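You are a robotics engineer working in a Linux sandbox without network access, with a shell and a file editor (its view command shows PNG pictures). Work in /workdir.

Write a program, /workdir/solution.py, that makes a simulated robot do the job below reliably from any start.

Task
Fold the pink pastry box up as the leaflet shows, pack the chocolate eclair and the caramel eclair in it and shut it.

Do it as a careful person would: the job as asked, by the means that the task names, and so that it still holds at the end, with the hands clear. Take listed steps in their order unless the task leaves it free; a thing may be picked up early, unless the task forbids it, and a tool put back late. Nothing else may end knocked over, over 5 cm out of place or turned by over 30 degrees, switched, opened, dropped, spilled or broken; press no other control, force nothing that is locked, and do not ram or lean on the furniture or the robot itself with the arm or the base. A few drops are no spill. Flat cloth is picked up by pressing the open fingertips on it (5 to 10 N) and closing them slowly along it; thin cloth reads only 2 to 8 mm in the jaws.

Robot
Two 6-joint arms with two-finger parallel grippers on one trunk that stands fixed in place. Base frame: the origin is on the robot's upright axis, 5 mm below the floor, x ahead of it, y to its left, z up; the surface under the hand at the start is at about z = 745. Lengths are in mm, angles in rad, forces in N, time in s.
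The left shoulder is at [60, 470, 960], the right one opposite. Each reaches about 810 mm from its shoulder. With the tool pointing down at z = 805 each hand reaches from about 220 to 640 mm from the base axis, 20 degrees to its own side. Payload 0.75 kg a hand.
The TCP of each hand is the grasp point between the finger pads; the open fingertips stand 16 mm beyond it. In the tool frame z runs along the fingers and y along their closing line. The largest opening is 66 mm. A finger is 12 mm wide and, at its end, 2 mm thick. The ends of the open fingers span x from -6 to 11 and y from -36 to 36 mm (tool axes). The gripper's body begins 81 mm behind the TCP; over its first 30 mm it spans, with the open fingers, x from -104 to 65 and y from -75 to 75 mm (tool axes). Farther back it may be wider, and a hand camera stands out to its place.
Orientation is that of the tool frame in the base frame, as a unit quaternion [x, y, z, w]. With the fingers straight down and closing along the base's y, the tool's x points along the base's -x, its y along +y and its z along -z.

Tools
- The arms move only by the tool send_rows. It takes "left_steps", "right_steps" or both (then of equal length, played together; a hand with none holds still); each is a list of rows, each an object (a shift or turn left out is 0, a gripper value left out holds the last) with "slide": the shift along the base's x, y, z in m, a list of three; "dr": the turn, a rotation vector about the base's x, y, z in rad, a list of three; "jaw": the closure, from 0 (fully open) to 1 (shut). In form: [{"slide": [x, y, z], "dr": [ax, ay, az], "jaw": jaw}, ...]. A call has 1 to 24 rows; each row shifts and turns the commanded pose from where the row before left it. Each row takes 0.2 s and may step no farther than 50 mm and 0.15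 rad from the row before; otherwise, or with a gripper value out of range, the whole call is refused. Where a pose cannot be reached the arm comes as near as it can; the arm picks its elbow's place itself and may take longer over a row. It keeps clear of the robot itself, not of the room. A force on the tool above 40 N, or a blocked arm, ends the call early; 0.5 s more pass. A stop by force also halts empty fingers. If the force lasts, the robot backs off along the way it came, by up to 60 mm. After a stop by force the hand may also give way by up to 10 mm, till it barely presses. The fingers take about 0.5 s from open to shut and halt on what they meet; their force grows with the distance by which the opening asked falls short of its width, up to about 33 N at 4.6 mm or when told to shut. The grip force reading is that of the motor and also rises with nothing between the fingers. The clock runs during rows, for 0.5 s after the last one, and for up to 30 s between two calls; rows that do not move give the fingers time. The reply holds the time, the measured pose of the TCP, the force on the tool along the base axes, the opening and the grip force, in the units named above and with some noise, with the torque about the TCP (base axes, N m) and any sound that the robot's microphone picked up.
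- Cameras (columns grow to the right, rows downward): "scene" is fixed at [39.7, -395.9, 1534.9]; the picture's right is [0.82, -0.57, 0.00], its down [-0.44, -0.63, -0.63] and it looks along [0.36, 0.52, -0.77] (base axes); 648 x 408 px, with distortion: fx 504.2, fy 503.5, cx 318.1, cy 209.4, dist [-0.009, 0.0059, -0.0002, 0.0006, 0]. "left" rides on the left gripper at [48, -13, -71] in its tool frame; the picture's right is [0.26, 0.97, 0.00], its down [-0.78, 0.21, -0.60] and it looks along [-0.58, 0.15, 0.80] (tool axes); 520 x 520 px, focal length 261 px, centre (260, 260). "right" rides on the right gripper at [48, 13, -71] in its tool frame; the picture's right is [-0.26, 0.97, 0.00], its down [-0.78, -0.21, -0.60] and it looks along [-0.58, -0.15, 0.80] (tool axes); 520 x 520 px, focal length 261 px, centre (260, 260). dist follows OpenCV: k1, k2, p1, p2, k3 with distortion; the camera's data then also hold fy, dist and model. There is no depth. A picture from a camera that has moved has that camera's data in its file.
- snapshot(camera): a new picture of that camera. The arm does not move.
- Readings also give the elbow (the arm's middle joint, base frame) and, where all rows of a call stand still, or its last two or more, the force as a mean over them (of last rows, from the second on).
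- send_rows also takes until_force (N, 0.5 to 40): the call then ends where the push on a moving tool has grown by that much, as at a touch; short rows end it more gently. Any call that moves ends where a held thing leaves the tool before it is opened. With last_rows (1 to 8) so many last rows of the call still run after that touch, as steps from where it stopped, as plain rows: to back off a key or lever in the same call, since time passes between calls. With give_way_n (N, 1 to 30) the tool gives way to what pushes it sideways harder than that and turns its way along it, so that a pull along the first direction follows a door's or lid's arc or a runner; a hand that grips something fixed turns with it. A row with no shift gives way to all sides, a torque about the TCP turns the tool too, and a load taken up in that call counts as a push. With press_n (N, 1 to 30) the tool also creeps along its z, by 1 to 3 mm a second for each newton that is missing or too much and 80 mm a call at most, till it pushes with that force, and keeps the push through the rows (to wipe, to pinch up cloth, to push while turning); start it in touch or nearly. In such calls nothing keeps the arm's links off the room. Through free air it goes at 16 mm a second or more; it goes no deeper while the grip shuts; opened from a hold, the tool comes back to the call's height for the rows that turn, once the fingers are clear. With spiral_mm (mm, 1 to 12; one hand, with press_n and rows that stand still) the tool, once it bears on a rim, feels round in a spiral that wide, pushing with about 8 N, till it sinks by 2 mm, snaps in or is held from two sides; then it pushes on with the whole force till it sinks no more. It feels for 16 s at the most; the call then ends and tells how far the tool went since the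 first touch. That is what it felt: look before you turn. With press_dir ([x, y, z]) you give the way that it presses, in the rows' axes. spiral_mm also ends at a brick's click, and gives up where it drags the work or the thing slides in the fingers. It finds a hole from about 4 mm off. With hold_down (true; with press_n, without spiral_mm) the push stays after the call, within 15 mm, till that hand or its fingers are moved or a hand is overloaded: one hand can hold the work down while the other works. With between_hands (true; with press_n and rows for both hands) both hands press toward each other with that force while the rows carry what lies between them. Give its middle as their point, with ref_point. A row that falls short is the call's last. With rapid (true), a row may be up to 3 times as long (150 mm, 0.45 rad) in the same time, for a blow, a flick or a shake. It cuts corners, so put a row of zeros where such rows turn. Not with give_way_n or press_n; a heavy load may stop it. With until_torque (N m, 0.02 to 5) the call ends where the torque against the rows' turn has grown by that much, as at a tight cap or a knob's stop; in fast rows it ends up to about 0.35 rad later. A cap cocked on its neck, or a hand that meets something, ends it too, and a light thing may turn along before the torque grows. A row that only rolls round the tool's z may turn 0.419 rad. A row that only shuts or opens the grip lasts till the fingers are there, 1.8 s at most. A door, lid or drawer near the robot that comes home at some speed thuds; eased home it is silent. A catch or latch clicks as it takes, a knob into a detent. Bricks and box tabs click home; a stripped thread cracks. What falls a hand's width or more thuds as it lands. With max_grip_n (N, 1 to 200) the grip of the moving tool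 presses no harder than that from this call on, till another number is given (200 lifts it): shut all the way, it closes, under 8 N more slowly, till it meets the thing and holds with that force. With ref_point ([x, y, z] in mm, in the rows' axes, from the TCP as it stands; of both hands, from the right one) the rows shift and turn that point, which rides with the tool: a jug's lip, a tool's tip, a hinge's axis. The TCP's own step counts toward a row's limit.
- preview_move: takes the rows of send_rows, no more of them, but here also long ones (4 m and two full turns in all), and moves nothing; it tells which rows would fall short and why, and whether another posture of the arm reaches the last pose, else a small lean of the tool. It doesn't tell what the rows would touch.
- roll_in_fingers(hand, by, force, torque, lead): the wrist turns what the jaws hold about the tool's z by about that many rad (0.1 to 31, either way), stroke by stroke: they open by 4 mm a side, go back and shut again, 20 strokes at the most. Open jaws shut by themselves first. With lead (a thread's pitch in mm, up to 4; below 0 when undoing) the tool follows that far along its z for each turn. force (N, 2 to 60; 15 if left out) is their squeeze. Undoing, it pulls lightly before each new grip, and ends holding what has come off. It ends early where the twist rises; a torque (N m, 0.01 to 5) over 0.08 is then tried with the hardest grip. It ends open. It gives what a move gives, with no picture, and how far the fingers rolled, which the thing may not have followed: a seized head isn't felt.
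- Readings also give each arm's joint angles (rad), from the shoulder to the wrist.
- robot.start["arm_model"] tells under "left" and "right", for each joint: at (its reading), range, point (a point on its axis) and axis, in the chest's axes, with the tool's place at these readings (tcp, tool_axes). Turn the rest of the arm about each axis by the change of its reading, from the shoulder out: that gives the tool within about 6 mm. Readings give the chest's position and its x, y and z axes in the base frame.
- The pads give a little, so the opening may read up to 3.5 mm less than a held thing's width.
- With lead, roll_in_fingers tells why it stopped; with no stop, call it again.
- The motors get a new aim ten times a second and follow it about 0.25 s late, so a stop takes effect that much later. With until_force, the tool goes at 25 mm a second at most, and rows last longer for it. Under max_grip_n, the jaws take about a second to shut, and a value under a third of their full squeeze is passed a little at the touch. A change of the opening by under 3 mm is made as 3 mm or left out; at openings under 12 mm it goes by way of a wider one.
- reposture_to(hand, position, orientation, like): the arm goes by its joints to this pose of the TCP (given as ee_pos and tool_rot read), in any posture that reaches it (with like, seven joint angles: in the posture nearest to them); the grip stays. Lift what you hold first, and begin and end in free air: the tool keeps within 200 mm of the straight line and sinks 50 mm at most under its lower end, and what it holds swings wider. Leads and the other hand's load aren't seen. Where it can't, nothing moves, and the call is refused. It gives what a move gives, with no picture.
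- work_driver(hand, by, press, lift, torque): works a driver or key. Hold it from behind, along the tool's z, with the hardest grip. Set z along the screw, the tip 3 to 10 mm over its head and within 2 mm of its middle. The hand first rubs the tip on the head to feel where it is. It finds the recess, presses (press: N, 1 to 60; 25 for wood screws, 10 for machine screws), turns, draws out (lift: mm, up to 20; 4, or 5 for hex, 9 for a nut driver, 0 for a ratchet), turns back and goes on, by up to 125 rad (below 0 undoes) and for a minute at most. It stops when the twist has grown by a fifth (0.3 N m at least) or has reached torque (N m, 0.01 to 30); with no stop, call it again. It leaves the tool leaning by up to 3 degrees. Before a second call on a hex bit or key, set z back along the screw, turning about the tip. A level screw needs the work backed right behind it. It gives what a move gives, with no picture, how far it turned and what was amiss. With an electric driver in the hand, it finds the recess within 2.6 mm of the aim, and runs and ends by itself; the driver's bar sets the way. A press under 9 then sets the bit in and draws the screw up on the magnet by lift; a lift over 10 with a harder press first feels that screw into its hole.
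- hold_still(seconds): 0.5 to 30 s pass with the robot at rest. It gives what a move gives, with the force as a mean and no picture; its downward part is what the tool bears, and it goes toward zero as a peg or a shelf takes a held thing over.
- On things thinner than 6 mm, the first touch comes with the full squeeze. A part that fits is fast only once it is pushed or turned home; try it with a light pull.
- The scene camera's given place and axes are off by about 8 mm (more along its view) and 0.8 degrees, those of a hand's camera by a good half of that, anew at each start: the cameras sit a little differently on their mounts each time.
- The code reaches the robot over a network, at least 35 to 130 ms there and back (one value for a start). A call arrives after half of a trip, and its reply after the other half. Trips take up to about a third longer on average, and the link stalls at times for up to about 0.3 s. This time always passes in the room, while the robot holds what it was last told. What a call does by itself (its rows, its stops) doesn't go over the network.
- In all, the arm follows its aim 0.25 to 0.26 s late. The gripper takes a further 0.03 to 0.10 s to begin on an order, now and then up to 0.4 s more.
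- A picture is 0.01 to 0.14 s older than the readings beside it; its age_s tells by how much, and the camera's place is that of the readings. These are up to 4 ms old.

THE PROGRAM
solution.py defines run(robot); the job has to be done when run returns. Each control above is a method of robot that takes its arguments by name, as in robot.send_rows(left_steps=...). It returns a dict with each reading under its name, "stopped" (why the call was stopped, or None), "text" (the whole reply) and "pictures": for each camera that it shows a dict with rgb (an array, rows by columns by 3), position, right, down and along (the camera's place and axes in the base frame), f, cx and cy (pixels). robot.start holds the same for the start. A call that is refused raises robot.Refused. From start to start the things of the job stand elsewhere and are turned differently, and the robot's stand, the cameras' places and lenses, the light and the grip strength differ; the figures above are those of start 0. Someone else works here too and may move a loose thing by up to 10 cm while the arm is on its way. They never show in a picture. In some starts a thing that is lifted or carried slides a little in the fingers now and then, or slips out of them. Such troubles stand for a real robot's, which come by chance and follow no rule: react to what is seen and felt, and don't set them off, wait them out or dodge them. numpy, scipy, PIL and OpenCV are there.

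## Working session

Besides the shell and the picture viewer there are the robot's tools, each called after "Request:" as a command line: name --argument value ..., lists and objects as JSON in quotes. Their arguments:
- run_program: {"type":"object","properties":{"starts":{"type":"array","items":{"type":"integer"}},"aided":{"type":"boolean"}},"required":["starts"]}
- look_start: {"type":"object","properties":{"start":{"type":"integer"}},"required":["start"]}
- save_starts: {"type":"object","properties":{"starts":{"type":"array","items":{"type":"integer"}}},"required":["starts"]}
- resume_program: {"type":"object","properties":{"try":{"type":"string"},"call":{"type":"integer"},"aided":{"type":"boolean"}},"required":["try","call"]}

Start 0 reads:
time_s: 0.0
left_ee_pos: [340.2, 96.8, 1021.6]
left_tool_rot: [0.001, 1.0, 0.006, -0.004]
left_ft_force: [0.2, -0.1, 0.1]
left_moment: [0.04, 0.0, 0.02]
left_finger_gap: 66.0
left_grip_force: 0.0
left_joint angles: [0.927, 0.393, 0.0, 1.157, 0.0, 1.607, 0.925]
left_elbow: [162.0, 333.8, 1214.0]
right_ee_pos: [373.6, -187.8, 975.5]
right_tool_rot: [0.0, 1.0, -0.004, -0.005]
right_ft_force: [0.3, -0.2, -0.7]
right_moment: [0.01, 0.0, -0.02]
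right_finger_gap: 66.0
right_grip_force: 0.1
right_joint angles: [0.733, 0.248, 0.0, 1.529, 0.0, 1.381, 0.733]
right_elbow: [157.0, -382.0, 1236.0]
chest position: [0.0, 0.1, 959.9]
chest axes: [[1.0, -0.0005, 0.0], [0.0005, 1.0, 0.0], [0.0, 0.0, 1.0]]
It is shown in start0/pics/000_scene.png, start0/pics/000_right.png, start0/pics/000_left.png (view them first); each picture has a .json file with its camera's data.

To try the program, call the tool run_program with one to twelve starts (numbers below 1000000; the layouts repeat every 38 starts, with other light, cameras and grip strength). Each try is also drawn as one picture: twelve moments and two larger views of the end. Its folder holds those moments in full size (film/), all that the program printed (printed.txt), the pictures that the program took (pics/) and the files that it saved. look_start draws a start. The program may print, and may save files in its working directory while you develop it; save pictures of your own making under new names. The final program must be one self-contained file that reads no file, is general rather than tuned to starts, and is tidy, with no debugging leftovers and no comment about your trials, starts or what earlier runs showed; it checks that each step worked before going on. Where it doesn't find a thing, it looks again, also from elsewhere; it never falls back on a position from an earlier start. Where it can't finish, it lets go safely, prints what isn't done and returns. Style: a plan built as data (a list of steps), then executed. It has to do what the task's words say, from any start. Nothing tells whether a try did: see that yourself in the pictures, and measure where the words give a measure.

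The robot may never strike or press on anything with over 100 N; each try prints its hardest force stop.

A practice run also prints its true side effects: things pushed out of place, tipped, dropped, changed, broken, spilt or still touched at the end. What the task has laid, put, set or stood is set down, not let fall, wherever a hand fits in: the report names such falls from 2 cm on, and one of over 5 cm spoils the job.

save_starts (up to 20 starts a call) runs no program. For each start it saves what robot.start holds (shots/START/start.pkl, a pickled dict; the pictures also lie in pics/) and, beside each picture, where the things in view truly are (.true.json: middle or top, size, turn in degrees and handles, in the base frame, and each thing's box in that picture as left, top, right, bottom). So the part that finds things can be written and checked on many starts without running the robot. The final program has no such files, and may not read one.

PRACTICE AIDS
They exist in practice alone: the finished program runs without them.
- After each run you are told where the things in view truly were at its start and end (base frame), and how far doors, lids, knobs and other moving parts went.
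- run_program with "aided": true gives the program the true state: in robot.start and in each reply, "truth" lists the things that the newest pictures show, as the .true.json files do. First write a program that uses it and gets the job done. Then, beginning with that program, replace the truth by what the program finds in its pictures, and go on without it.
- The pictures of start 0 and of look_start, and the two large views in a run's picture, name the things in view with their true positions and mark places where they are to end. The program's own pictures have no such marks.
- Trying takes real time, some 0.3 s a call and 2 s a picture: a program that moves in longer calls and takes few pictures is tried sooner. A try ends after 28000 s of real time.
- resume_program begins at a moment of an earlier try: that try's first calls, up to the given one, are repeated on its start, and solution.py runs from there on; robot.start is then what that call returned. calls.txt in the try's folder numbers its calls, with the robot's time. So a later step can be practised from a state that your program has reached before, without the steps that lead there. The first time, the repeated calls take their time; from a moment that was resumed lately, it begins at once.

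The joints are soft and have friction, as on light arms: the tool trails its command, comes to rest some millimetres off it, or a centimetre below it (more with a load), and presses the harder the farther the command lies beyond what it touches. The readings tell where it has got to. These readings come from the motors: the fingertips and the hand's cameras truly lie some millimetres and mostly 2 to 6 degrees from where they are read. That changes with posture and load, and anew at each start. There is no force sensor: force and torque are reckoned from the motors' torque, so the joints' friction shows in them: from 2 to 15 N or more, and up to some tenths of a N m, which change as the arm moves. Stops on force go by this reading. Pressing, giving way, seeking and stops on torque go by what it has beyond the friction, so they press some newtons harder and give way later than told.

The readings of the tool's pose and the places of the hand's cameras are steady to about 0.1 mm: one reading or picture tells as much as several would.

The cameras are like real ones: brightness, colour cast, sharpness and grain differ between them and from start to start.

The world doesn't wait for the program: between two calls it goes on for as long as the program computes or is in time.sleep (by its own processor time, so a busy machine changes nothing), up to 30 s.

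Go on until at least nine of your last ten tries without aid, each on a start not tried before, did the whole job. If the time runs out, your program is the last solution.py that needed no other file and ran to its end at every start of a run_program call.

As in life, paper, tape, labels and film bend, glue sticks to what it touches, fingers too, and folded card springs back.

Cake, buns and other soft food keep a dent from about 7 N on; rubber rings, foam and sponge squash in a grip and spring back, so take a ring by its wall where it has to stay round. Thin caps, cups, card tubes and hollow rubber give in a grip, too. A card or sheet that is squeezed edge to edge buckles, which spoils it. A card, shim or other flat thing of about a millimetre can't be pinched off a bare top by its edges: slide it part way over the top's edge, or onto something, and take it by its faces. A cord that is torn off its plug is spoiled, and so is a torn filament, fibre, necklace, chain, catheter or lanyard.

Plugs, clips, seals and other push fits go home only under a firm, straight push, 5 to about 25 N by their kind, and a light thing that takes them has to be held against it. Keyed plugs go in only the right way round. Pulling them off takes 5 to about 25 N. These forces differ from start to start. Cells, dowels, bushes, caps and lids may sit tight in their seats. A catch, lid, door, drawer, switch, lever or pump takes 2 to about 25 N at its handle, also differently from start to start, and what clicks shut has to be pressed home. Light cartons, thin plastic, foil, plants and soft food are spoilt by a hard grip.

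```bash
cd /workdir; ls -laR . | head -50; cat start0/pics/*.json; nproc; free -g; python3 -c "import cv2,scipy,numpy;print(cv2.__version__,scipy.__version__,numpy.__version__)"; pip list 2>/dev/null
```

```text
.:
total 16
drwxr-xr-x  4 agent agent 4096 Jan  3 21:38 .
drwxr-xr-x 22 root  root  4096 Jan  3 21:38 ..
drwxr-xr-x  2 agent agent 4096 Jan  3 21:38 pics
drwxr-xr-x  3 agent agent 4096 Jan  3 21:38 start0

./pics:
total 8
drwxr-xr-x 2 agent agent 4096 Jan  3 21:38 .
drwxr-xr-x 4 agent agent 4096 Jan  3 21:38 ..

./start0:
total 12
drwxr-xr-x 3 agent agent 4096 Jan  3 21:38 .
drwxr-xr-x 4 agent agent 4096 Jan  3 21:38 ..
drwxr-xr-x 2 agent agent 4096 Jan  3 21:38 pics

./start0/pics:
total 1236
drwxr-xr-x 2 agent agent   4096 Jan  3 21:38 .
drwxr-xr-x 3 agent agent   4096 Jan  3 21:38 ..
-rw-r--r-- 1 agent agent    194 Jan  1  1970 000_left.json
-rw-r--r-- 1 agent agent 443537 Jan  1  1970 000_left.png
-rw-r--r-- 1 agent agent    199 Jan  1  1970 000_right.json
-rw-r--r-- 1 agent agent 392995 Jan  1  1970 000_right.png
-rw-r--r-- 1 agent agent    273 Jan  1  1970 000_scene.json
-rw-r--r-- 1 agent agent 403925 Jan  1  1970 000_scene.png
{"position": [291.6, 84.2, 1093.1], "right": [-0.2542, 0.9671, 0.0118], "down": [0.7798, 0.1977, 0.594], "along": [0.5721, 0.1602, -0.8044], "f": 261.0, "cx": 260.0, "cy": 260.0, "age_s": 0.114}{"position": [325.0, -175.1, 1046.7], "right": [0.2572, 0.9662, -0.0122], "down": [0.7803, -0.2001, 0.5925], "along": [0.5701, -0.1619, -0.8055], "f": 261.0, "cx": 260.0, "cy": 260.0, "age_s": 0.091}{"position": [39.7, -395.9, 1534.9], "right": [0.8205, -0.5716, 0.0], "down": [-0.442, -0.6345, -0.6341], "along": [0.3624, 0.5203, -0.7733], "f": 504.2, "cx": 318.1, "cy": 209.4, "fy": 503.5, "dist": [-0.009, 0.0059, -0.0002, 0.0006, 0], "model":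 "radial", "age_s": 0.107}2
               total        used        free      shared  buff/cache   available
Mem:               3           0           3           0           0           3
Swap:              0           0           0
4.12.0 1.16.1 2.3.5
```

View /workdir/start0/pics/000_scene.png

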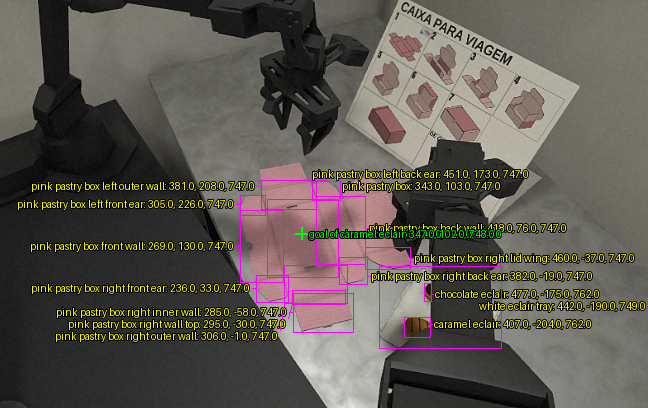

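View /workdir/start0/pics/000_right.png

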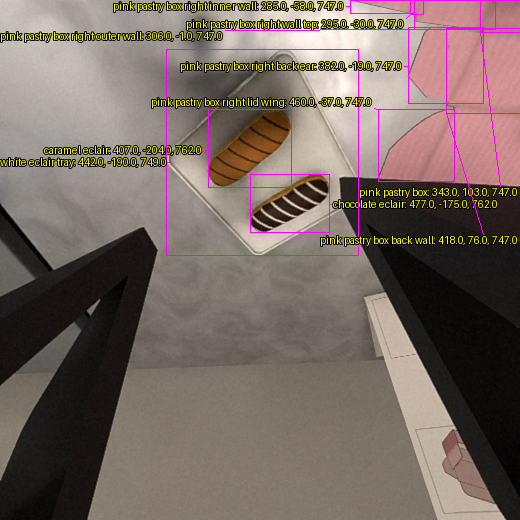

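View /workdir/start0/pics/000_left.png

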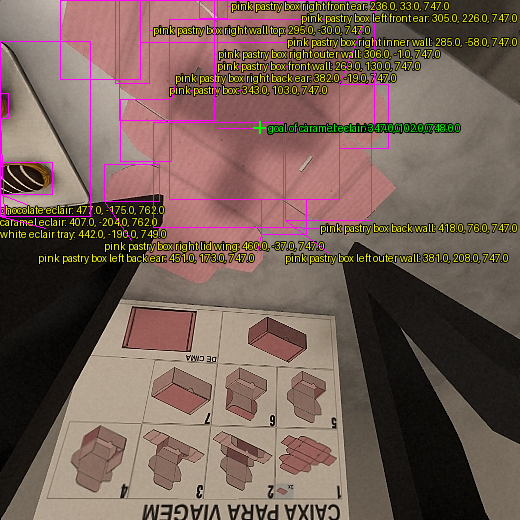

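Request:
save_starts --starts '[0,1,2,3,4,5,6,7,8,9,10,11,12,13,14,15,16,17,18,19]'

```text
shots/0: start.pkl, pics/000_scene.true.json, pics/000_right.true.json, pics/000_left.true.json
shots/1: start.pkl, pics/000_scene.true.json, pics/000_right.true.json, pics/000_left.true.json
shots/2: start.pkl, pics/000_scene.true.json, pics/000_right.true.json, pics/000_left.true.json
shots/3: start.pkl, pics/000_scene.true.json, pics/000_right.true.json, pics/000_left.true.json
shots/4: start.pkl, pics/000_scene.true.json, pics/000_right.true.json, pics/000_left.true.json
shots/5: start.pkl, pics/000_scene.true.json, pics/000_right.true.json, pics/000_left.true.json
shots/6: start.pkl, pics/000_scene.true.json, pics/000_right.true.json, pics/000_left.true.json
shots/7: start.pkl, pics/000_scene.true.json, pics/000_right.true.json, pics/000_left.true.json
shots/8: start.pkl, pics/000_scene.true.json, pics/000_right.true.json, pics/000_left.true.json
shots/9: start.pkl, pics/000_scene.true.json, pics/000_right.true.json, pics/000_left.true.json
shots/10: start.pkl, pics/000_scene.true.json, pics/000_right.true.json, pics/000_left.true.json
shots/11: start.pkl, pics/000_scene.true.json, pics/000_right.true.json, pics/000_left.true.json
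shots/12: start.pkl, pics/000_scene.true.json, pics/000_right.true.json, pics/000_left.true.json
shots/13: start.pkl, pics/000_scene.true.json, pics/000_right.true.json, pics/000_left.true.json
shots/14: start.pkl, pics/000_scene.true.json, pics/000_right.true.json, pics/000_left.true.json
shots/15: start.pkl, pics/000_scene.true.json, pics/000_right.true.json, pics/000_left.true.json
shots/16: start.pkl, pics/000_scene.true.json, pics/000_right.true.json, pics/000_left.true.json
shots/17: start.pkl, pics/000_scene.true.json, pics/000_right.true.json, pics/000_left.true.json
shots/18: start.pkl, pics/000_scene.true.json, pics/000_right.true.json, pics/000_left.true.json
shots/19: start.pkl, pics/000_scene.true.json, pics/000_right.true.json, pics/000_left.true.json
```

```bash
cd /workdir; ls -R shots | head -30; ls pics | head; cat shots/0/pics/*scene.true.json; python3 -c "
import pickle
d=pickle.load(open('shots/0/start.pkl','rb'))
for k,v in d.items():
    if k!='pictures': print(k,v)
"
```

```text
shots:
0
1
10
11
12
13
14
15
16
17
18
19
2
3
4
5
6
7
8
9

shots/0:
pics
start.pkl

shots/0/pics:
000_left.json
000_left.png
000_left.true.json
{"time_s": 0.0, "things": [{"name": "pink pastry box", "centre": [343.0, 103.0, 747.0], "size": [166.0, 103.0, 3.0], "yaw": -110.0, "tilt": 0, "foot_top_z": [745.0, 748.0], "box": [267, 199, 338, 277]}, {"name": "chocolate eclair", "centre": [477.0, -175.0, 762.0], "size": [101.0, 35.0, 25.0], "yaw": -70.0, "tilt": 0, "foot_top_z": [749.0, 775.0], "box": [424, 283, 431, 301]}, {"name": "pink pastry box inside", "top": [347.0, 102.0, 748.0], "size": [122.0, 76.0], "yaw": -110.0}, {"name": "caramel eclair", "centre": [407.0, -204.0, 762.0], "size": [101.0, 36.0, 25.0], "yaw": -66.0, "tilt": 0, "foot_top_z": [749.0, 774.0], "box": [404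, 317, 430, 337]}, {"name": "white eclair tray", "centre": [442.0, -190.0, 749.0], "size": [170.0, 160.0, 8.0], "yaw": -158.0, "tilt": 0, "foot_top_z": [745.0, 753.0], "box": [379, 266, 501, 348]}, {"name": "pink pastry box right inner wall", "centre": [285.0, -58.0, 747.0], "handles": [[278.0, -77.0, 747.0]], "moves": "turns", "axis": [-0.94, 0.34, 0.0], "pivot": [294.0, -33.0, 747.0], "now": -0.0, "shut_open": [90.0, 0.0], "box": [293, 293, 353, 332]}, {"name": "pink pastry box right back ear", "centre": [382.0, -19.0, 747.0], "handles": [[372.0, -34.0, 747.0]], "moves": "turns", "axis": [-0.94, 0.34, 0.0], "pivot": [391.0, 1.0, 747.0], "now": 0.0, "shut_open": [90.0, 0.0], "box": [339, 257, 367, 284]}, {"name": "pink pastry box front wall", "centre": [269.0, 130.0, 747.0], "moves": "turns", "axis": [0.34, 0.94, 0.0], "pivot": [295.0, 121.0, 747.0], "now": 0.0, "shut_open": [90.0, 0.0], "box": [240, 210, 283, 282]}, {"name": "pink pastry box right lid wing", "centre": [460.0, -37.0, 747.0], "handles": [[463.0, -57.0, 747.0]], "moves": "turns", "axis": [-0.94, 0.34, 0.0], "pivot": [464.0, -17.0, 747.0], "now": 0.0, "shut_open": [90.0, 0.0], "box": [365, 247, 410, 269]}, {"name": "pink pastry box back wall", "centre": [418.0, 76.0, 747.0], "moves": "turns", "axis": [-0.34, -0.94, 0.0], "pivot": [392.0, 86.0, 747.0], "now": -0.0, "shut_open": [90.0, 0.0], "box": [316, 196, 365, 264]}, {"name": "pink pastry box right wall top", "centre": [295.0, -30.0, 747.0], "moves": "turns", "axis": [-0.94, 0.34, 0.0], "pivot": [296.0, -27.0, 747.0], "now": -0.0, "shut_open": [90.0, 0.0], "box": [292, 290, 345, 304]}, {"name": "pink pastry box right outer wall", "centre": [306.0, -1.0, 747.0], "moves": "turns", "axis": [-0.94, 0.34, 0.0], "pivot": [315.0, 25.0, 747.0], "now": -0.0, "shut_open":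 [90.0, 0.0], "box": [284, 265, 347, 303]}, {"name": "pink pastry box left outer wall", "centre": [381.0, 208.0, 747.0], "moves": "turns", "axis": [0.94, -0.34, 0.0], "pivot": [372.0, 182.0, 747.0], "now": -0.0, "shut_open": [90.0, 0.0], "box": [261, 180, 316, 209]}, {"name": "pink pastry box right front ear", "centre": [236.0, 33.0, 747.0], "handles": [[233.0, 16.0, 747.0]], "moves": "turns", "axis": [-0.94, 0.34, 0.0], "pivot": [241.0, 55.0, 747.0], "now": -0.0, "shut_open": [90.0, 0.0], "box": [256, 275, 288, 302]}, {"name": "pink pastry box left front ear", "centre": [305.0, 226.0, 747.0], "handles": [[315.0, 241.0, 747.0]], "moves": "turns", "axis": [0.94, -0.34, 0.0], "pivot": [296.0, 205.0, 747.0], "now": -0.0, "shut_open": [90.0, 0.0], "box": [240, 195, 265, 215]}, {"name": "pink pastry box left back ear", "centre": [451.0, 173.0, 747.0], "handles": [[453.0, 190.0, 747.0]], "moves": "turns", "axis": [0.94, -0.34, 0.0], "pivot": [446.0, 151.0, 747.0], "now": 0.0, "shut_open": [90.0, 0.0], "box": [312, 181, 340, 200]}]}stopped None
text time_s: 0.0
left_ee_pos: [340.2, 96.8, 1021.6]
left_tool_rot: [0.001, 1.0, 0.006, -0.004]
left_ft_force: [0.2, -0.1, 0.1]
left_moment: [0.04, 0.0, 0.02]
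left_finger_gap: 66.0
left_grip_force: 0.0
left_joint angles: [0.927, 0.393, 0.0, 1.157, 0.0, 1.607, 0.925]
left_elbow: [162.0, 333.8, 1214.0]
right_ee_pos: [373.6, -187.8, 975.5]
right_tool_rot: [0.0, 1.0, -0.004, -0.005]
right_ft_force: [0.3, -0.2, -0.7]
right_moment: [0.01, 0.0, -0.02]
right_finger_gap: 66.0
right_grip_force: 0.1
right_joint angles: [0.733, 0.248, 0.0, 1.529, 0.0, 1.381, 0.733]
right_elbow: [157.0, -382.0, 1236.0]
chest position: [0.0, 0.1, 959.9]
chest axes: [[1.0, -0.0005, 0.0], [0.0005, 1.0, 0.0], [0.0, 0.0, 1.0]]
time_s 0.0
left_ee_pos [340.2, 96.8, 1021.6]
left_tool_rot [0.001, 1.0, 0.006, -0.004]
left_ft_force [0.2, -0.1, 0.1]
left_moment [0.04, 0.0, 0.02]
left_finger_gap 66.0
left_grip_force 0.0
left_joint angles [0.927, 0.393, 0.0, 1.157, 0.0, 1.607, 0.925]
left_elbow [162.0, 333.8, 1214.0]
right_ee_pos [373.6, -187.8, 975.5]
right_tool_rot [0.0, 1.0, -0.004, -0.005]
right_ft_force [0.3, -0.2, -0.7]
right_moment [0.01, 0.0, -0.02]
right_finger_gap 66.0
right_grip_force 0.1
right_joint angles [0.733, 0.248, 0.0, 1.529, 0.0, 1.381, 0.733]
right_elbow [157.0, -382.0, 1236.0]
chest position [0.0, 0.1, 959.9]
chest axes [[1.0, -0.0005, 0.0], [0.0005, 1.0, 0.0], [0.0, 0.0, 1.0]]
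arm_model {'left': {'at': [0.9266, 0.392, 0.0, 1.15646, 0.0, 1.60815, 0.92502], 'range': [[-3.05433, 3.05433], [-1.81514, 1.22173], [0.0, 0.0], [0.03491, 3.10669], [-3.05433, 3.05433], [-1.8326, 2.19911], [-3.05433, 3.05433]], 'point': [[60.0, 470.0, -48.1], [60.0, 470.0, 0.0], [60.0, 470.0, 0.0], [161.9, 334.3, 254.5], [282.0, 174.5, 258.9], [342.0, 94.6, 261.2], [341.1, 95.8, 156.5]], 'axis': [[0.0, 0.0, -1.0], [0.7995, 0.6006, 0.0], [0.0, 0.0, 0.0], [0.7995, 0.6006, 0.0], [-0.6005, 0.7993, -0.0223], [0.7995, 0.6006, 0.0], [0.009, -0.012, 0.9999]], 'slides': [False, False, False, False, False, False, False], 'tcp': [340.3, 97.0, 61.5], 'tool_axes': [[-1.0, 0.0007, 0.0082], [0.0008, 0.9999, 0.012], [-0.0082, 0.012, -0.9999]]}, 'right': {'at': [0.73286, 0.24696, 0.0, 1.52873, 0.00035, 1.38003, 0.73217], 'range': [[-3.05433, 3.05433], [-1.81514, 1.22173], [0.0, 0.0], [0.03491, 3.10669], [-3.05433, 3.05433], [-1.8326, 2.19911], [-3.05433, 3.05433]], 'point': [[60.0, -470.0, -48.0], [60.0, -470.0, 0.0], [60.0, -470.0, 0.0], [157.4, -382.3, 276.3], [303.0, -251.3, 235.6], [375.7, -185.8, 215.3], [374.6, -186.7, 110.5]], 'axis': [[0.0, 0.0, 1.0], [-0.669, 0.7432, 0.0], [0.0, 0.0, 0.0], [-0.669, 0.7432, 0.0], [0.7277, 0.655, -0.2035], [-0.669, 0.7433, 0.0004], [-0.0108, -0.0092, -0.9999]], 'slides': [False, False, False, False, False, False, False], 'tcp': [373.7, -187.6, 15.6], 'tool_axes': [[-1.0, 0.0002, 0.01], [0.0002, 1.0, -0.0092], [-0.01, -0.0092, -0.9999]]}}
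```

Request:
save_starts --starts '[20,21,22,23,24,25,26,27,28,29,30,31,32,33,34,35,36,37]'

```text
shots/20: start.pkl, pics/000_scene.true.json, pics/000_right.true.json, pics/000_left.true.json
shots/21: start.pkl, pics/000_scene.true.json, pics/000_right.true.json, pics/000_left.true.json
shots/22: start.pkl, pics/000_scene.true.json, pics/000_right.true.json, pics/000_left.true.json
shots/23: start.pkl, pics/000_scene.true.json, pics/000_right.true.json, pics/000_left.true.json
shots/24: start.pkl, pics/000_scene.true.json, pics/000_right.true.json, pics/000_left.true.json
shots/25: start.pkl, pics/000_scene.true.json, pics/000_right.true.json, pics/000_left.true.json
shots/26: start.pkl, pics/000_scene.true.json, pics/000_right.true.json, pics/000_left.true.json
shots/27: start.pkl, pics/000_scene.true.json, pics/000_right.true.json, pics/000_left.true.json
shots/28: start.pkl, pics/000_scene.true.json, pics/000_right.true.json, pics/000_left.true.json
shots/29: start.pkl, pics/000_scene.true.json, pics/000_right.true.json, pics/000_left.true.json
shots/30: start.pkl, pics/000_scene.true.json, pics/000_right.true.json, pics/000_left.true.json
shots/31: start.pkl, pics/000_scene.true.json, pics/000_right.true.json, pics/000_left.true.json
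shots/32: start.pkl, pics/000_scene.true.json, pics/000_right.true.json, pics/000_left.true.json
shots/33: start.pkl, pics/000_scene.true.json, pics/000_right.true.json, pics/000_left.true.json
shots/34: start.pkl, pics/000_scene.true.json, pics/000_right.true.json, pics/000_left.true.json
shots/35: start.pkl, pics/000_scene.true.json, pics/000_right.true.json, pics/000_left.true.json
shots/36: start.pkl, pics/000_scene.true.json, pics/000_right.true.json, pics/000_left.true.json
shots/37: start.pkl, pics/000_scene.true.json, pics/000_right.true.json, pics/000_left.true.json
```

```bash
cd /workdir; cat > summ.py <<'E'
import json,glob,pickle
allt={}
for s in range(38):
    T={}
    for f in glob.glob(f'shots/{s}/pics/*.true.json'):
        for t in json.load(open(f))['things']:
            T[t['name']]=t
    allt[s]=T
    d=pickle.load(open(f'shots/{s}/start.pkl','rb'))
    b=T['pink pastry box']
    print(s,b['centre'][:2],b['size'],b['yaw'],b['foot_top_z'],'|',*[(k[:4],T[k]['centre'][:2],T[k]['yaw'],T[k]['size']) for k in ['chocolate eclair','caramel eclair','white eclair tray'] if k in T])
names=set()
for s in allt: names|=set(allt[s])
print(sorted(names))
for k,t in allt[0].items(): print({a:b for a,b in t.items() if a!='box'})
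E
python3 summ.py
```

```text
0 [343.0, 103.0] [166.0, 103.0, 3.0] -110.0 [745.0, 748.0] | ('choc', [477.0, -175.0], -70.0, [101.0, 35.0, 25.0]) ('cara', [407.0, -204.0], -66.0, [101.0, 36.0, 25.0]) ('whit', [442.0, -190.0], -158.0, [170.0, 160.0, 8.0])
1 [324.0, 128.0] [166.0, 103.0, 3.0] -29.0 [743.0, 746.0] | ('choc', [481.0, -62.0], -23.0, [101.0, 35.0, 25.0]) ('cara', [453.0, -132.0], -19.0, [101.0, 36.0, 25.0]) ('whit', [467.0, -97.0], -111.0, [170.0, 160.0, 8.0])
2 [500.0, 240.0] [166.0, 103.0, 3.0] 51.0 [739.0, 742.0] | ('choc', [527.0, -102.0], 46.0, [101.0, 35.0, 25.0]) ('cara', [584.0, -152.0], 50.0, [101.0, 36.0, 25.0])
3 [273.0, 233.0] [166.0, 103.0, 3.0] -72.0 [747.0, 750.0] | ('choc', [525.0, -82.0], -160.0, [101.0, 35.0, 25.0]) ('cara', [496.0, -11.0], -156.0, [101.0, 36.0, 25.0])
4 [327.0, -14.0] [166.0, 103.0, 3.0] -89.0 [732.0, 735.0] | ('choc', [484.0, -293.0], -145.0, [101.0, 35.0, 25.0]) ('cara', [437.0, -232.0], -141.0, [101.0, 36.0, 25.0]) ('whit', [460.0, -262.0], 127.0, [170.0, 160.0, 8.0])
5 [339.0, 80.0] [166.0, 103.0, 3.0] -56.0 [749.0, 752.0] | ('choc', [392.0, -373.0], 120.0, [101.0, 35.0, 25.0]) ('cara', [456.0, -332.0], 124.0, [101.0, 36.0, 25.0]) ('whit', [424.0, -352.0], 32.0, [170.0, 160.0, 8.0])
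6 [287.0, 50.0] [166.0, 103.0, 3.0] -61.0 [746.0, 749.0] | ('choc', [368.0, -307.0], -48.0, [101.0, 35.0, 25.0]) ('cara', [314.0, -360.0], -44.0, [101.0, 36.0, 25.0]) ('whit', [341.0, -334.0], -136.0, [170.0, 160.0, 8.0])
7 [315.0, -3.0] [166.0, 103.0, 3.0] -94.0 [732.0, 735.0] | ('choc', [449.0, -349.0], 171.0, [101.0, 35.0, 25.0]) ('cara', [458.0, -273.0], 175.0, [101.0, 36.0, 25.0]) ('whit', [454.0, -311.0], 83.0, [170.0, 160.0, 8.0])
8 [335.0, 127.0] [166.0, 103.0, 3.0] -89.0 [732.0, 735.0] | ('choc', [365.0, -299.0], 164.0, [101.0, 35.0, 25.0]) ('cara', [383.0, -226.0], 168.0, [101.0, 36.0, 25.0])
9 [315.0, 76.0] [166.0, 103.0, 3.0] -109.0 [744.0, 747.0] | ('choc', [531.0, -178.0], 28.0, [101.0, 35.0, 25.0]) ('cara', [569.0, -244.0], 32.0, [101.0, 36.0, 25.0])
10 [372.0, 142.0] [166.0, 103.0, 3.0] -129.0 [739.0, 742.0] | ('choc', [352.0, -242.0], 94.0, [101.0, 35.0, 25.0]) ('cara', [428.0, -234.0], 98.0, [101.0, 36.0, 25.0]) ('whit', [390.0, -238.0], 6.0, [170.0, 160.0, 8.0])
11 [326.0, 161.0] [166.0, 103.0, 3.0] -91.0 [735.0, 738.0] | ('choc', [424.0, -129.0], 16.0, [101.0, 35.0, 25.0]) ('cara', [448.0, -201.0], 20.0, [101.0, 36.0, 25.0])
12 [396.0, 128.0] [166.0, 103.0, 3.0] -127.0 [737.0, 740.0] | ('choc', [510.0, -221.0], -114.0, [101.0, 35.0, 25.0]) ('cara', [439.0, -193.0], -110.0, [101.0, 36.0, 25.0]) ('whit', [474.0, -207.0], 158.0, [170.0, 160.0, 8.0])
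13 [406.0, 127.0] [166.0, 103.0, 3.0] -123.0 [739.0, 742.0] | ('choc', [344.0, -253.0], 175.0, [101.0, 35.0, 25.0]) ('cara', [348.0, -177.0], 179.0, [101.0, 36.0, 25.0]) ('whit', [346.0, -214.0], 87.0, [170.0, 160.0, 8.0])
14 [385.0, 98.0] [166.0, 103.0, 3.0] -72.0 [738.0, 741.0] | ('choc', [413.0, -218.0], -101.0, [101.0, 35.0, 25.0]) ('cara', [338.0, -207.0], -97.0, [101.0, 36.0, 25.0]) ('whit', [375.0, -212.0], 171.0, [170.0, 160.0, 8.0])
15 [333.0, 149.0] [166.0, 103.0, 3.0] -66.0 [742.0, 745.0] | ('choc', [581.0, -70.0], 6.0, [101.0, 35.0, 25.0]) ('cara', [591.0, -145.0], 10.0, [101.0, 36.0, 25.0])
16 [322.0, 110.0] [166.0, 103.0, 3.0] -81.0 [748.0, 751.0] | ('choc', [480.0, -167.0], 134.0, [101.0, 35.0, 25.0]) ('cara', [532.0, -112.0], 138.0, [101.0, 36.0, 25.0])
17 [386.0, 147.0] [166.0, 103.0, 3.0] -75.0 [742.0, 745.0] | ('choc', [409.0, -290.0], 84.0, [101.0, 35.0, 25.0]) ('cara', [484.0, -295.0], 88.0, [101.0, 36.0, 25.0]) ('whit', [447.0, -293.0], -4.0, [170.0, 160.0, 8.0])
18 [311.0, 150.0] [166.0, 103.0, 3.0] -66.0 [745.0, 748.0] | ('choc', [435.0, -331.0], -90.0, [101.0, 35.0, 25.0]) ('cara', [359.0, -333.0], -86.0, [101.0, 36.0, 25.0]) ('whit', [397.0, -332.0], -178.0, [170.0, 160.0, 8.0])
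19 [333.0, 295.0] [166.0, 103.0, 3.0] -111.0 [741.0, 744.0] | ('choc', [493.0, 30.0], -41.0, [101.0, 35.0, 25.0]) ('cara', [445.0, -29.0], -37.0, [101.0, 36.0, 25.0])
20 [319.0, -28.0] [166.0, 103.0, 3.0] -115.0 [736.0, 739.0] | ('choc', [262.0, -361.0], -172.0, [101.0, 35.0, 25.0]) ('cara', [248.0, -286.0], -168.0, [101.0, 36.0, 25.0])
21 [307.0, 106.0] [166.0, 103.0, 3.0] -53.0 [745.0, 748.0] | ('choc', [332.0, -311.0], 170.0, [101.0, 35.0, 25.0]) ('cara', [342.0, -236.0], 174.0, [101.0, 36.0, 25.0]) ('whit', [337.0, -273.0], 82.0, [170.0, 160.0, 8.0])
22 [357.0, 88.0] [166.0, 103.0, 3.0] -91.0 [736.0, 739.0] | ('choc', [231.0, -293.0], 112.0, [101.0, 35.0, 25.0]) ('cara', [300.0, -262.0], 116.0, [101.0, 36.0, 25.0])
23 [376.0, 117.0] [166.0, 103.0, 3.0] -76.0 [732.0, 735.0] | ('choc', [506.0, -279.0], 61.0, [101.0, 35.0, 25.0]) ('cara', [573.0, -312.0], 65.0, [101.0, 36.0, 25.0])
24 [352.0, 126.0] [166.0, 103.0, 3.0] -55.0 [735.0, 738.0] | ('choc', [453.0, -191.0], 112.0, [101.0, 35.0, 25.0]) ('cara', [522.0, -159.0], 116.0, [101.0, 36.0, 25.0])
25 [376.0, 84.0] [166.0, 103.0, 3.0] -96.0 [735.0, 738.0] | ('choc', [536.0, -244.0], -114.0, [101.0, 35.0, 25.0]) ('cara', [465.0, -216.0], -110.0, [101.0, 36.0, 25.0])
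26 [370.0, 99.0] [166.0, 103.0, 3.0] -88.0 [750.0, 753.0] | ('choc', [284.0, -449.0], 123.0, [101.0, 35.0, 25.0]) ('cara', [346.0, -406.0], 127.0, [101.0, 36.0, 25.0]) ('whit', [315.0, -427.0], 35.0, [170.0, 160.0, 8.0])
27 [317.0, 15.0] [166.0, 103.0, 3.0] -102.0 [747.0, 750.0] | ('choc', [256.0, -389.0], -166.0, [101.0, 35.0, 25.0]) ('cara', [235.0, -316.0], -162.0, [101.0, 36.0, 25.0])
28 [372.0, 339.0] [166.0, 103.0, 3.0] -54.0 [737.0, 740.0] | ('choc', [461.0, -22.0], -6.0, [101.0, 35.0, 25.0]) ('cara', [456.0, -98.0], -2.0, [101.0, 36.0, 25.0])
29 [372.0, 211.0] [166.0, 103.0, 3.0] -90.0 [747.0, 750.0] | ('choc', [500.0, -148.0], -51.0, [101.0, 35.0, 25.0]) ('cara', [443.0, -198.0], -47.0, [101.0, 36.0, 25.0]) ('whit', [471.0, -173.0], -139.0, [170.0, 160.0, 8.0])
30 [323.0, 277.0] [166.0, 103.0, 3.0] -81.0 [738.0, 741.0] | ('choc', [328.0, -91.0], 84.0, [101.0, 35.0, 25.0]) ('cara', [404.0, -96.0], 88.0, [101.0, 36.0, 25.0]) ('whit', [366.0, -93.0], -4.0, [170.0, 160.0, 8.0])
31 [391.0, 268.0] [166.0, 103.0, 3.0] -59.0 [750.0, 753.0] | ('choc', [464.0, -96.0], -78.0, [101.0, 35.0, 25.0]) ('cara', [391.0, -114.0], -74.0, [101.0, 36.0, 25.0]) ('whit', [427.0, -105.0], -166.0, [170.0, 160.0, 8.0])
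32 [348.0, 245.0] [166.0, 103.0, 3.0] -118.0 [733.0, 736.0] | ('choc', [305.0, -206.0], -140.0, [101.0, 35.0, 25.0]) ('cara', [254.0, -150.0], -136.0, [101.0, 36.0, 25.0]) ('whit', [279.0, -178.0], 132.0, [170.0, 160.0, 8.0])
33 [293.0, 175.0] [166.0, 103.0, 3.0] -102.0 [733.0, 736.0] | ('choc', [482.0, -175.0], -141.0, [101.0, 35.0, 25.0]) ('cara', [432.0, -118.0], -137.0, [101.0, 36.0, 25.0]) ('whit', [457.0, -146.0], 131.0, [170.0, 160.0, 8.0])
34 [359.0, 124.0] [166.0, 103.0, 3.0] -133.0 [737.0, 740.0] | ('choc', [558.0, -195.0], -95.0, [101.0, 35.0, 25.0]) ('cara', [482.0, -192.0], -91.0, [101.0, 36.0, 25.0])
35 [339.0, 129.0] [166.0, 103.0, 3.0] -101.0 [741.0, 744.0] | ('choc', [498.0, -186.0], -164.0, [101.0, 35.0, 25.0]) ('cara', [474.0, -114.0], -160.0, [101.0, 36.0, 25.0])
36 [356.0, 6.0] [166.0, 103.0, 3.0] -98.0 [733.0, 736.0] | ('choc', [464.0, -342.0], 168.0, [101.0, 35.0, 25.0]) ('cara', [477.0, -267.0], 172.0, [101.0, 36.0, 25.0])
37 [422.0, 174.0] [166.0, 103.0, 3.0] -86.0 [738.0, 741.0] | ('choc', [550.0, -98.0], 154.0, [101.0, 35.0, 25.0]) ('cara', [580.0, -29.0], 158.0, [101.0, 36.0, 25.0])
['cake pillar', 'caramel eclair', 'chocolate eclair', 'leaflet', 'pillar block', 'pink pastry box', 'pink pastry box back wall', 'pink pastry box front wall', 'pink pastry box inside', 'pink pastry box left back ear', 'pink pastry box left front ear', 'pink pastry box left inner wall', 'pink pastry box left lid wing', 'pink pastry box left outer wall', 'pink pastry box left wall top', 'pink pastry box lid', 'pink pastry box right back ear', 'pink pastry box right front ear', 'pink pastry box right inner wall', 'pink pastry box right lid wing', 'pink pastry box right outer wall', 'pink pastry box right wall top', 'pink pastry box tuck flap', 'small cake', 'white eclair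 tray']
{'name': 'pink pastry box', 'centre': [343.0, 103.0, 747.0], 'size': [166.0, 103.0, 3.0], 'yaw': -110.0, 'tilt': 0, 'foot_top_z': [745.0, 748.0]}
{'name': 'chocolate eclair', 'centre': [477.0, -175.0, 762.0], 'size': [101.0, 35.0, 25.0], 'yaw': -70.0, 'tilt': 0, 'foot_top_z': [749.0, 775.0]}
{'name': 'pink pastry box inside', 'top': [347.0, 102.0, 748.0], 'size': [122.0, 76.0], 'yaw': -110.0}
{'name': 'caramel eclair', 'centre': [407.0, -204.0, 762.0], 'size': [101.0, 36.0, 25.0], 'yaw': -66.0, 'tilt': 0, 'foot_top_z': [749.0, 774.0]}
{'name': 'white eclair tray', 'centre': [442.0, -190.0, 749.0], 'size': [170.0, 160.0, 8.0], 'yaw': -158.0, 'tilt': 0, 'foot_top_z': [745.0, 753.0]}
{'name': 'pink pastry box right inner wall', 'centre': [285.0, -58.0, 747.0], 'handles': [[278.0, -77.0, 747.0]], 'moves': 'turns', 'axis': [-0.94, 0.34, 0.0], 'pivot': [294.0, -33.0, 747.0], 'now': -0.0, 'shut_open': [90.0, 0.0]}
{'name': 'pink pastry box right back ear', 'centre': [382.0, -19.0, 747.0], 'handles': [[372.0, -34.0, 747.0]], 'moves': 'turns', 'axis': [-0.94, 0.34, 0.0], 'pivot': [391.0, 1.0, 747.0], 'now': 0.0, 'shut_open': [90.0, 0.0]}
{'name': 'pink pastry box front wall', 'centre': [269.0, 130.0, 747.0], 'moves': 'turns', 'axis': [0.34, 0.94, 0.0], 'pivot': [295.0, 121.0, 747.0], 'now': 0.0, 'shut_open': [90.0, 0.0]}
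{'name': 'pink pastry box right lid wing', 'centre': [460.0, -37.0, 747.0], 'handles': [[463.0, -57.0, 747.0]], 'moves': 'turns', 'axis': [-0.94, 0.34, 0.0], 'pivot': [464.0, -17.0, 747.0], 'now': 0.0, 'shut_open': [90.0, 0.0]}
{'name': 'pink pastry box back wall', 'centre': [418.0, 76.0, 747.0], 'moves': 'turns', 'axis': [-0.34, -0.94, 0.0], 'pivot': [392.0, 86.0, 747.0], 'now': -0.0, 'shut_open': [90.0, 0.0]}
{'name': 'pink pastry box right wall top', 'centre': [295.0, -30.0, 747.0], 'moves': 'turns', 'axis': [-0.94, 0.34, 0.0], 'pivot': [296.0, -27.0, 747.0], 'now': -0.0, 'shut_open': [90.0, 0.0]}
{'name': 'pink pastry box right outer wall', 'centre': [306.0, -1.0, 747.0], 'moves': 'turns', 'axis': [-0.94, 0.34, 0.0], 'pivot': [315.0, 25.0, 747.0], 'now': -0.0, 'shut_open': [90.0, 0.0]}
{'name': 'pink pastry box left outer wall', 'centre': [381.0, 208.0, 747.0], 'moves': 'turns', 'axis': [0.94, -0.34, 0.0], 'pivot': [372.0, 182.0, 747.0], 'now': -0.0, 'shut_open': [90.0, 0.0]}
{'name': 'pink pastry box right front ear', 'centre': [236.0, 33.0, 747.0], 'handles': [[233.0, 16.0, 747.0]], 'moves': 'turns', 'axis': [-0.94, 0.34, 0.0], 'pivot': [241.0, 55.0, 747.0], 'now': -0.0, 'shut_open': [90.0, 0.0]}
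{'name': 'pink pastry box left front ear', 'centre': [305.0, 226.0, 747.0], 'handles': [[315.0, 241.0, 747.0]], 'moves': 'turns', 'axis': [0.94, -0.34, 0.0], 'pivot': [296.0, 205.0, 747.0], 'now': -0.0, 'shut_open': [90.0, 0.0]}
{'name': 'pink pastry box left back ear', 'centre': [451.0, 173.0, 747.0], 'handles': [[453.0, 190.0, 747.0]], 'moves': 'turns', 'axis': [0.94, -0.34, 0.0], 'pivot': [446.0, 151.0, 747.0], 'now': 0.0, 'shut_open': [90.0, 0.0]}
```

```bash
cd /workdir; mkdir -p v; cat > mont.py <<'E'
import sys,cv2,numpy as np
def mont(files,cols,out,scale=1.0,labels=None):
    ims=[cv2.imread(f) if isinstance(f,str) else f for f in files]
    ims=[cv2.resize(i,None,fx=scale,fy=scale,interpolation=cv2.INTER_AREA if scale<1 else cv2.INTER_CUBIC) for i in ims]
    h=max(i.shape[0] for i in ims);w=max(i.shape[1] for i in ims)
    rows=(len(ims)+cols-1)//cols
    M=np.zeros((rows*h,cols*w,3),np.uint8)
    for k,i in enumerate(ims):
        i=i.copy()
        if labels: cv2.putText(i,str(labels[k]),(5,20),0,0.6,(0,255,255),2)
        M[(k//cols)*h:(k//cols)*h+i.shape[0],(k%cols)*w:(k%cols)*w+i.shape[1]]=i
    cv2.imwrite(out,M)
if __name__=='__main__':
    import os
    mont(sys.argv[4:],int(sys.argv[2]),sys.argv[1],float(sys.argv[3]),[os.path.basename(f) for f in sys.argv[4:]])
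E
python3 -c "
from mont import *
for k in range(4):
    S=list(range(k*12,min(38,k*12+12)))
    mont([f'shots/{s}/pics/000_scene.png' for s in S],3,f'v/sc{k}.png',1.0,S)
"; python3 - <<'E'
import json,glob
for s in range(38):
    T={}
    for f in glob.glob(f'/workdir/shots/{s}/pics/*.true.json'):
        for t in json.load(open(f))['things']:
            T[t['name']]=t
    for k in ['cake pillar','leaflet','pillar block','small cake']:
        if k in T: print(s,T[k])
E
```

```text
1 {'name': 'leaflet', 'centre': [593.0, 432.0, 875.0], 'size': [420.0, 193.0, 265.0], 'yaw': -52.0, 'tilt': 0, 'foot_top_z': [743.0, 1008.0], 'box': [170, 131, 520, 495]}
19 {'name': 'cake pillar', 'centre': [671.0, -664.0, 806.0], 'size': [18.0, 18.0, 118.0], 'yaw': -75.0, 'tilt': 0, 'foot_top_z': [747.0, 865.0]}
19 {'name': 'small cake', 'centre': [533.0, -808.0, 776.0], 'size': [136.0, 136.0, 70.0], 'yaw': -75.0, 'tilt': 0, 'foot_top_z': [741.0, 811.0]}
28 {'name': 'small cake', 'centre': [608.0, -705.0, 772.0], 'size': [136.0, 136.0, 70.0], 'yaw': -76.0, 'tilt': 0, 'foot_top_z': [737.0, 807.0]}
33 {'name': 'leaflet', 'centre': [647.0, 289.0, 866.0], 'size': [420.0, 193.0, 265.0], 'yaw': -76.0, 'tilt': 0, 'foot_top_z': [733.0, 999.0], 'box': [2, 211, 438, 519]}
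35 {'name': 'cake pillar', 'centre': [598.0, -862.0, 806.0], 'size': [18.0, 18.0, 118.0], 'yaw': -84.0, 'tilt': 0, 'foot_top_z': [747.0, 865.0]}
35 {'name': 'small cake', 'centre': [430.0, -884.0, 776.0], 'size': [136.0, 136.0, 70.0], 'yaw': -84.0, 'tilt': 0, 'foot_top_z': [741.0, 811.0]}
37 {'name': 'cake pillar', 'centre': [608.0, -852.0, 803.0], 'size': [18.0, 18.0, 118.0], 'yaw': -88.0, 'tilt': 0, 'foot_top_z': [744.0, 862.0]}
37 {'name': 'pillar block', 'centre': [607.0, -827.0, 758.0], 'size': [210.0, 60.0, 40.0], 'yaw': -88.0, 'tilt': 0, 'foot_top_z': [738.0, 778.0]}
37 {'name': 'small cake', 'centre': [439.0, -863.0, 773.0], 'size': [136.0, 136.0, 70.0], 'yaw': -88.0, 'tilt': 0, 'foot_top_z': [738.0, 808.0]}
```

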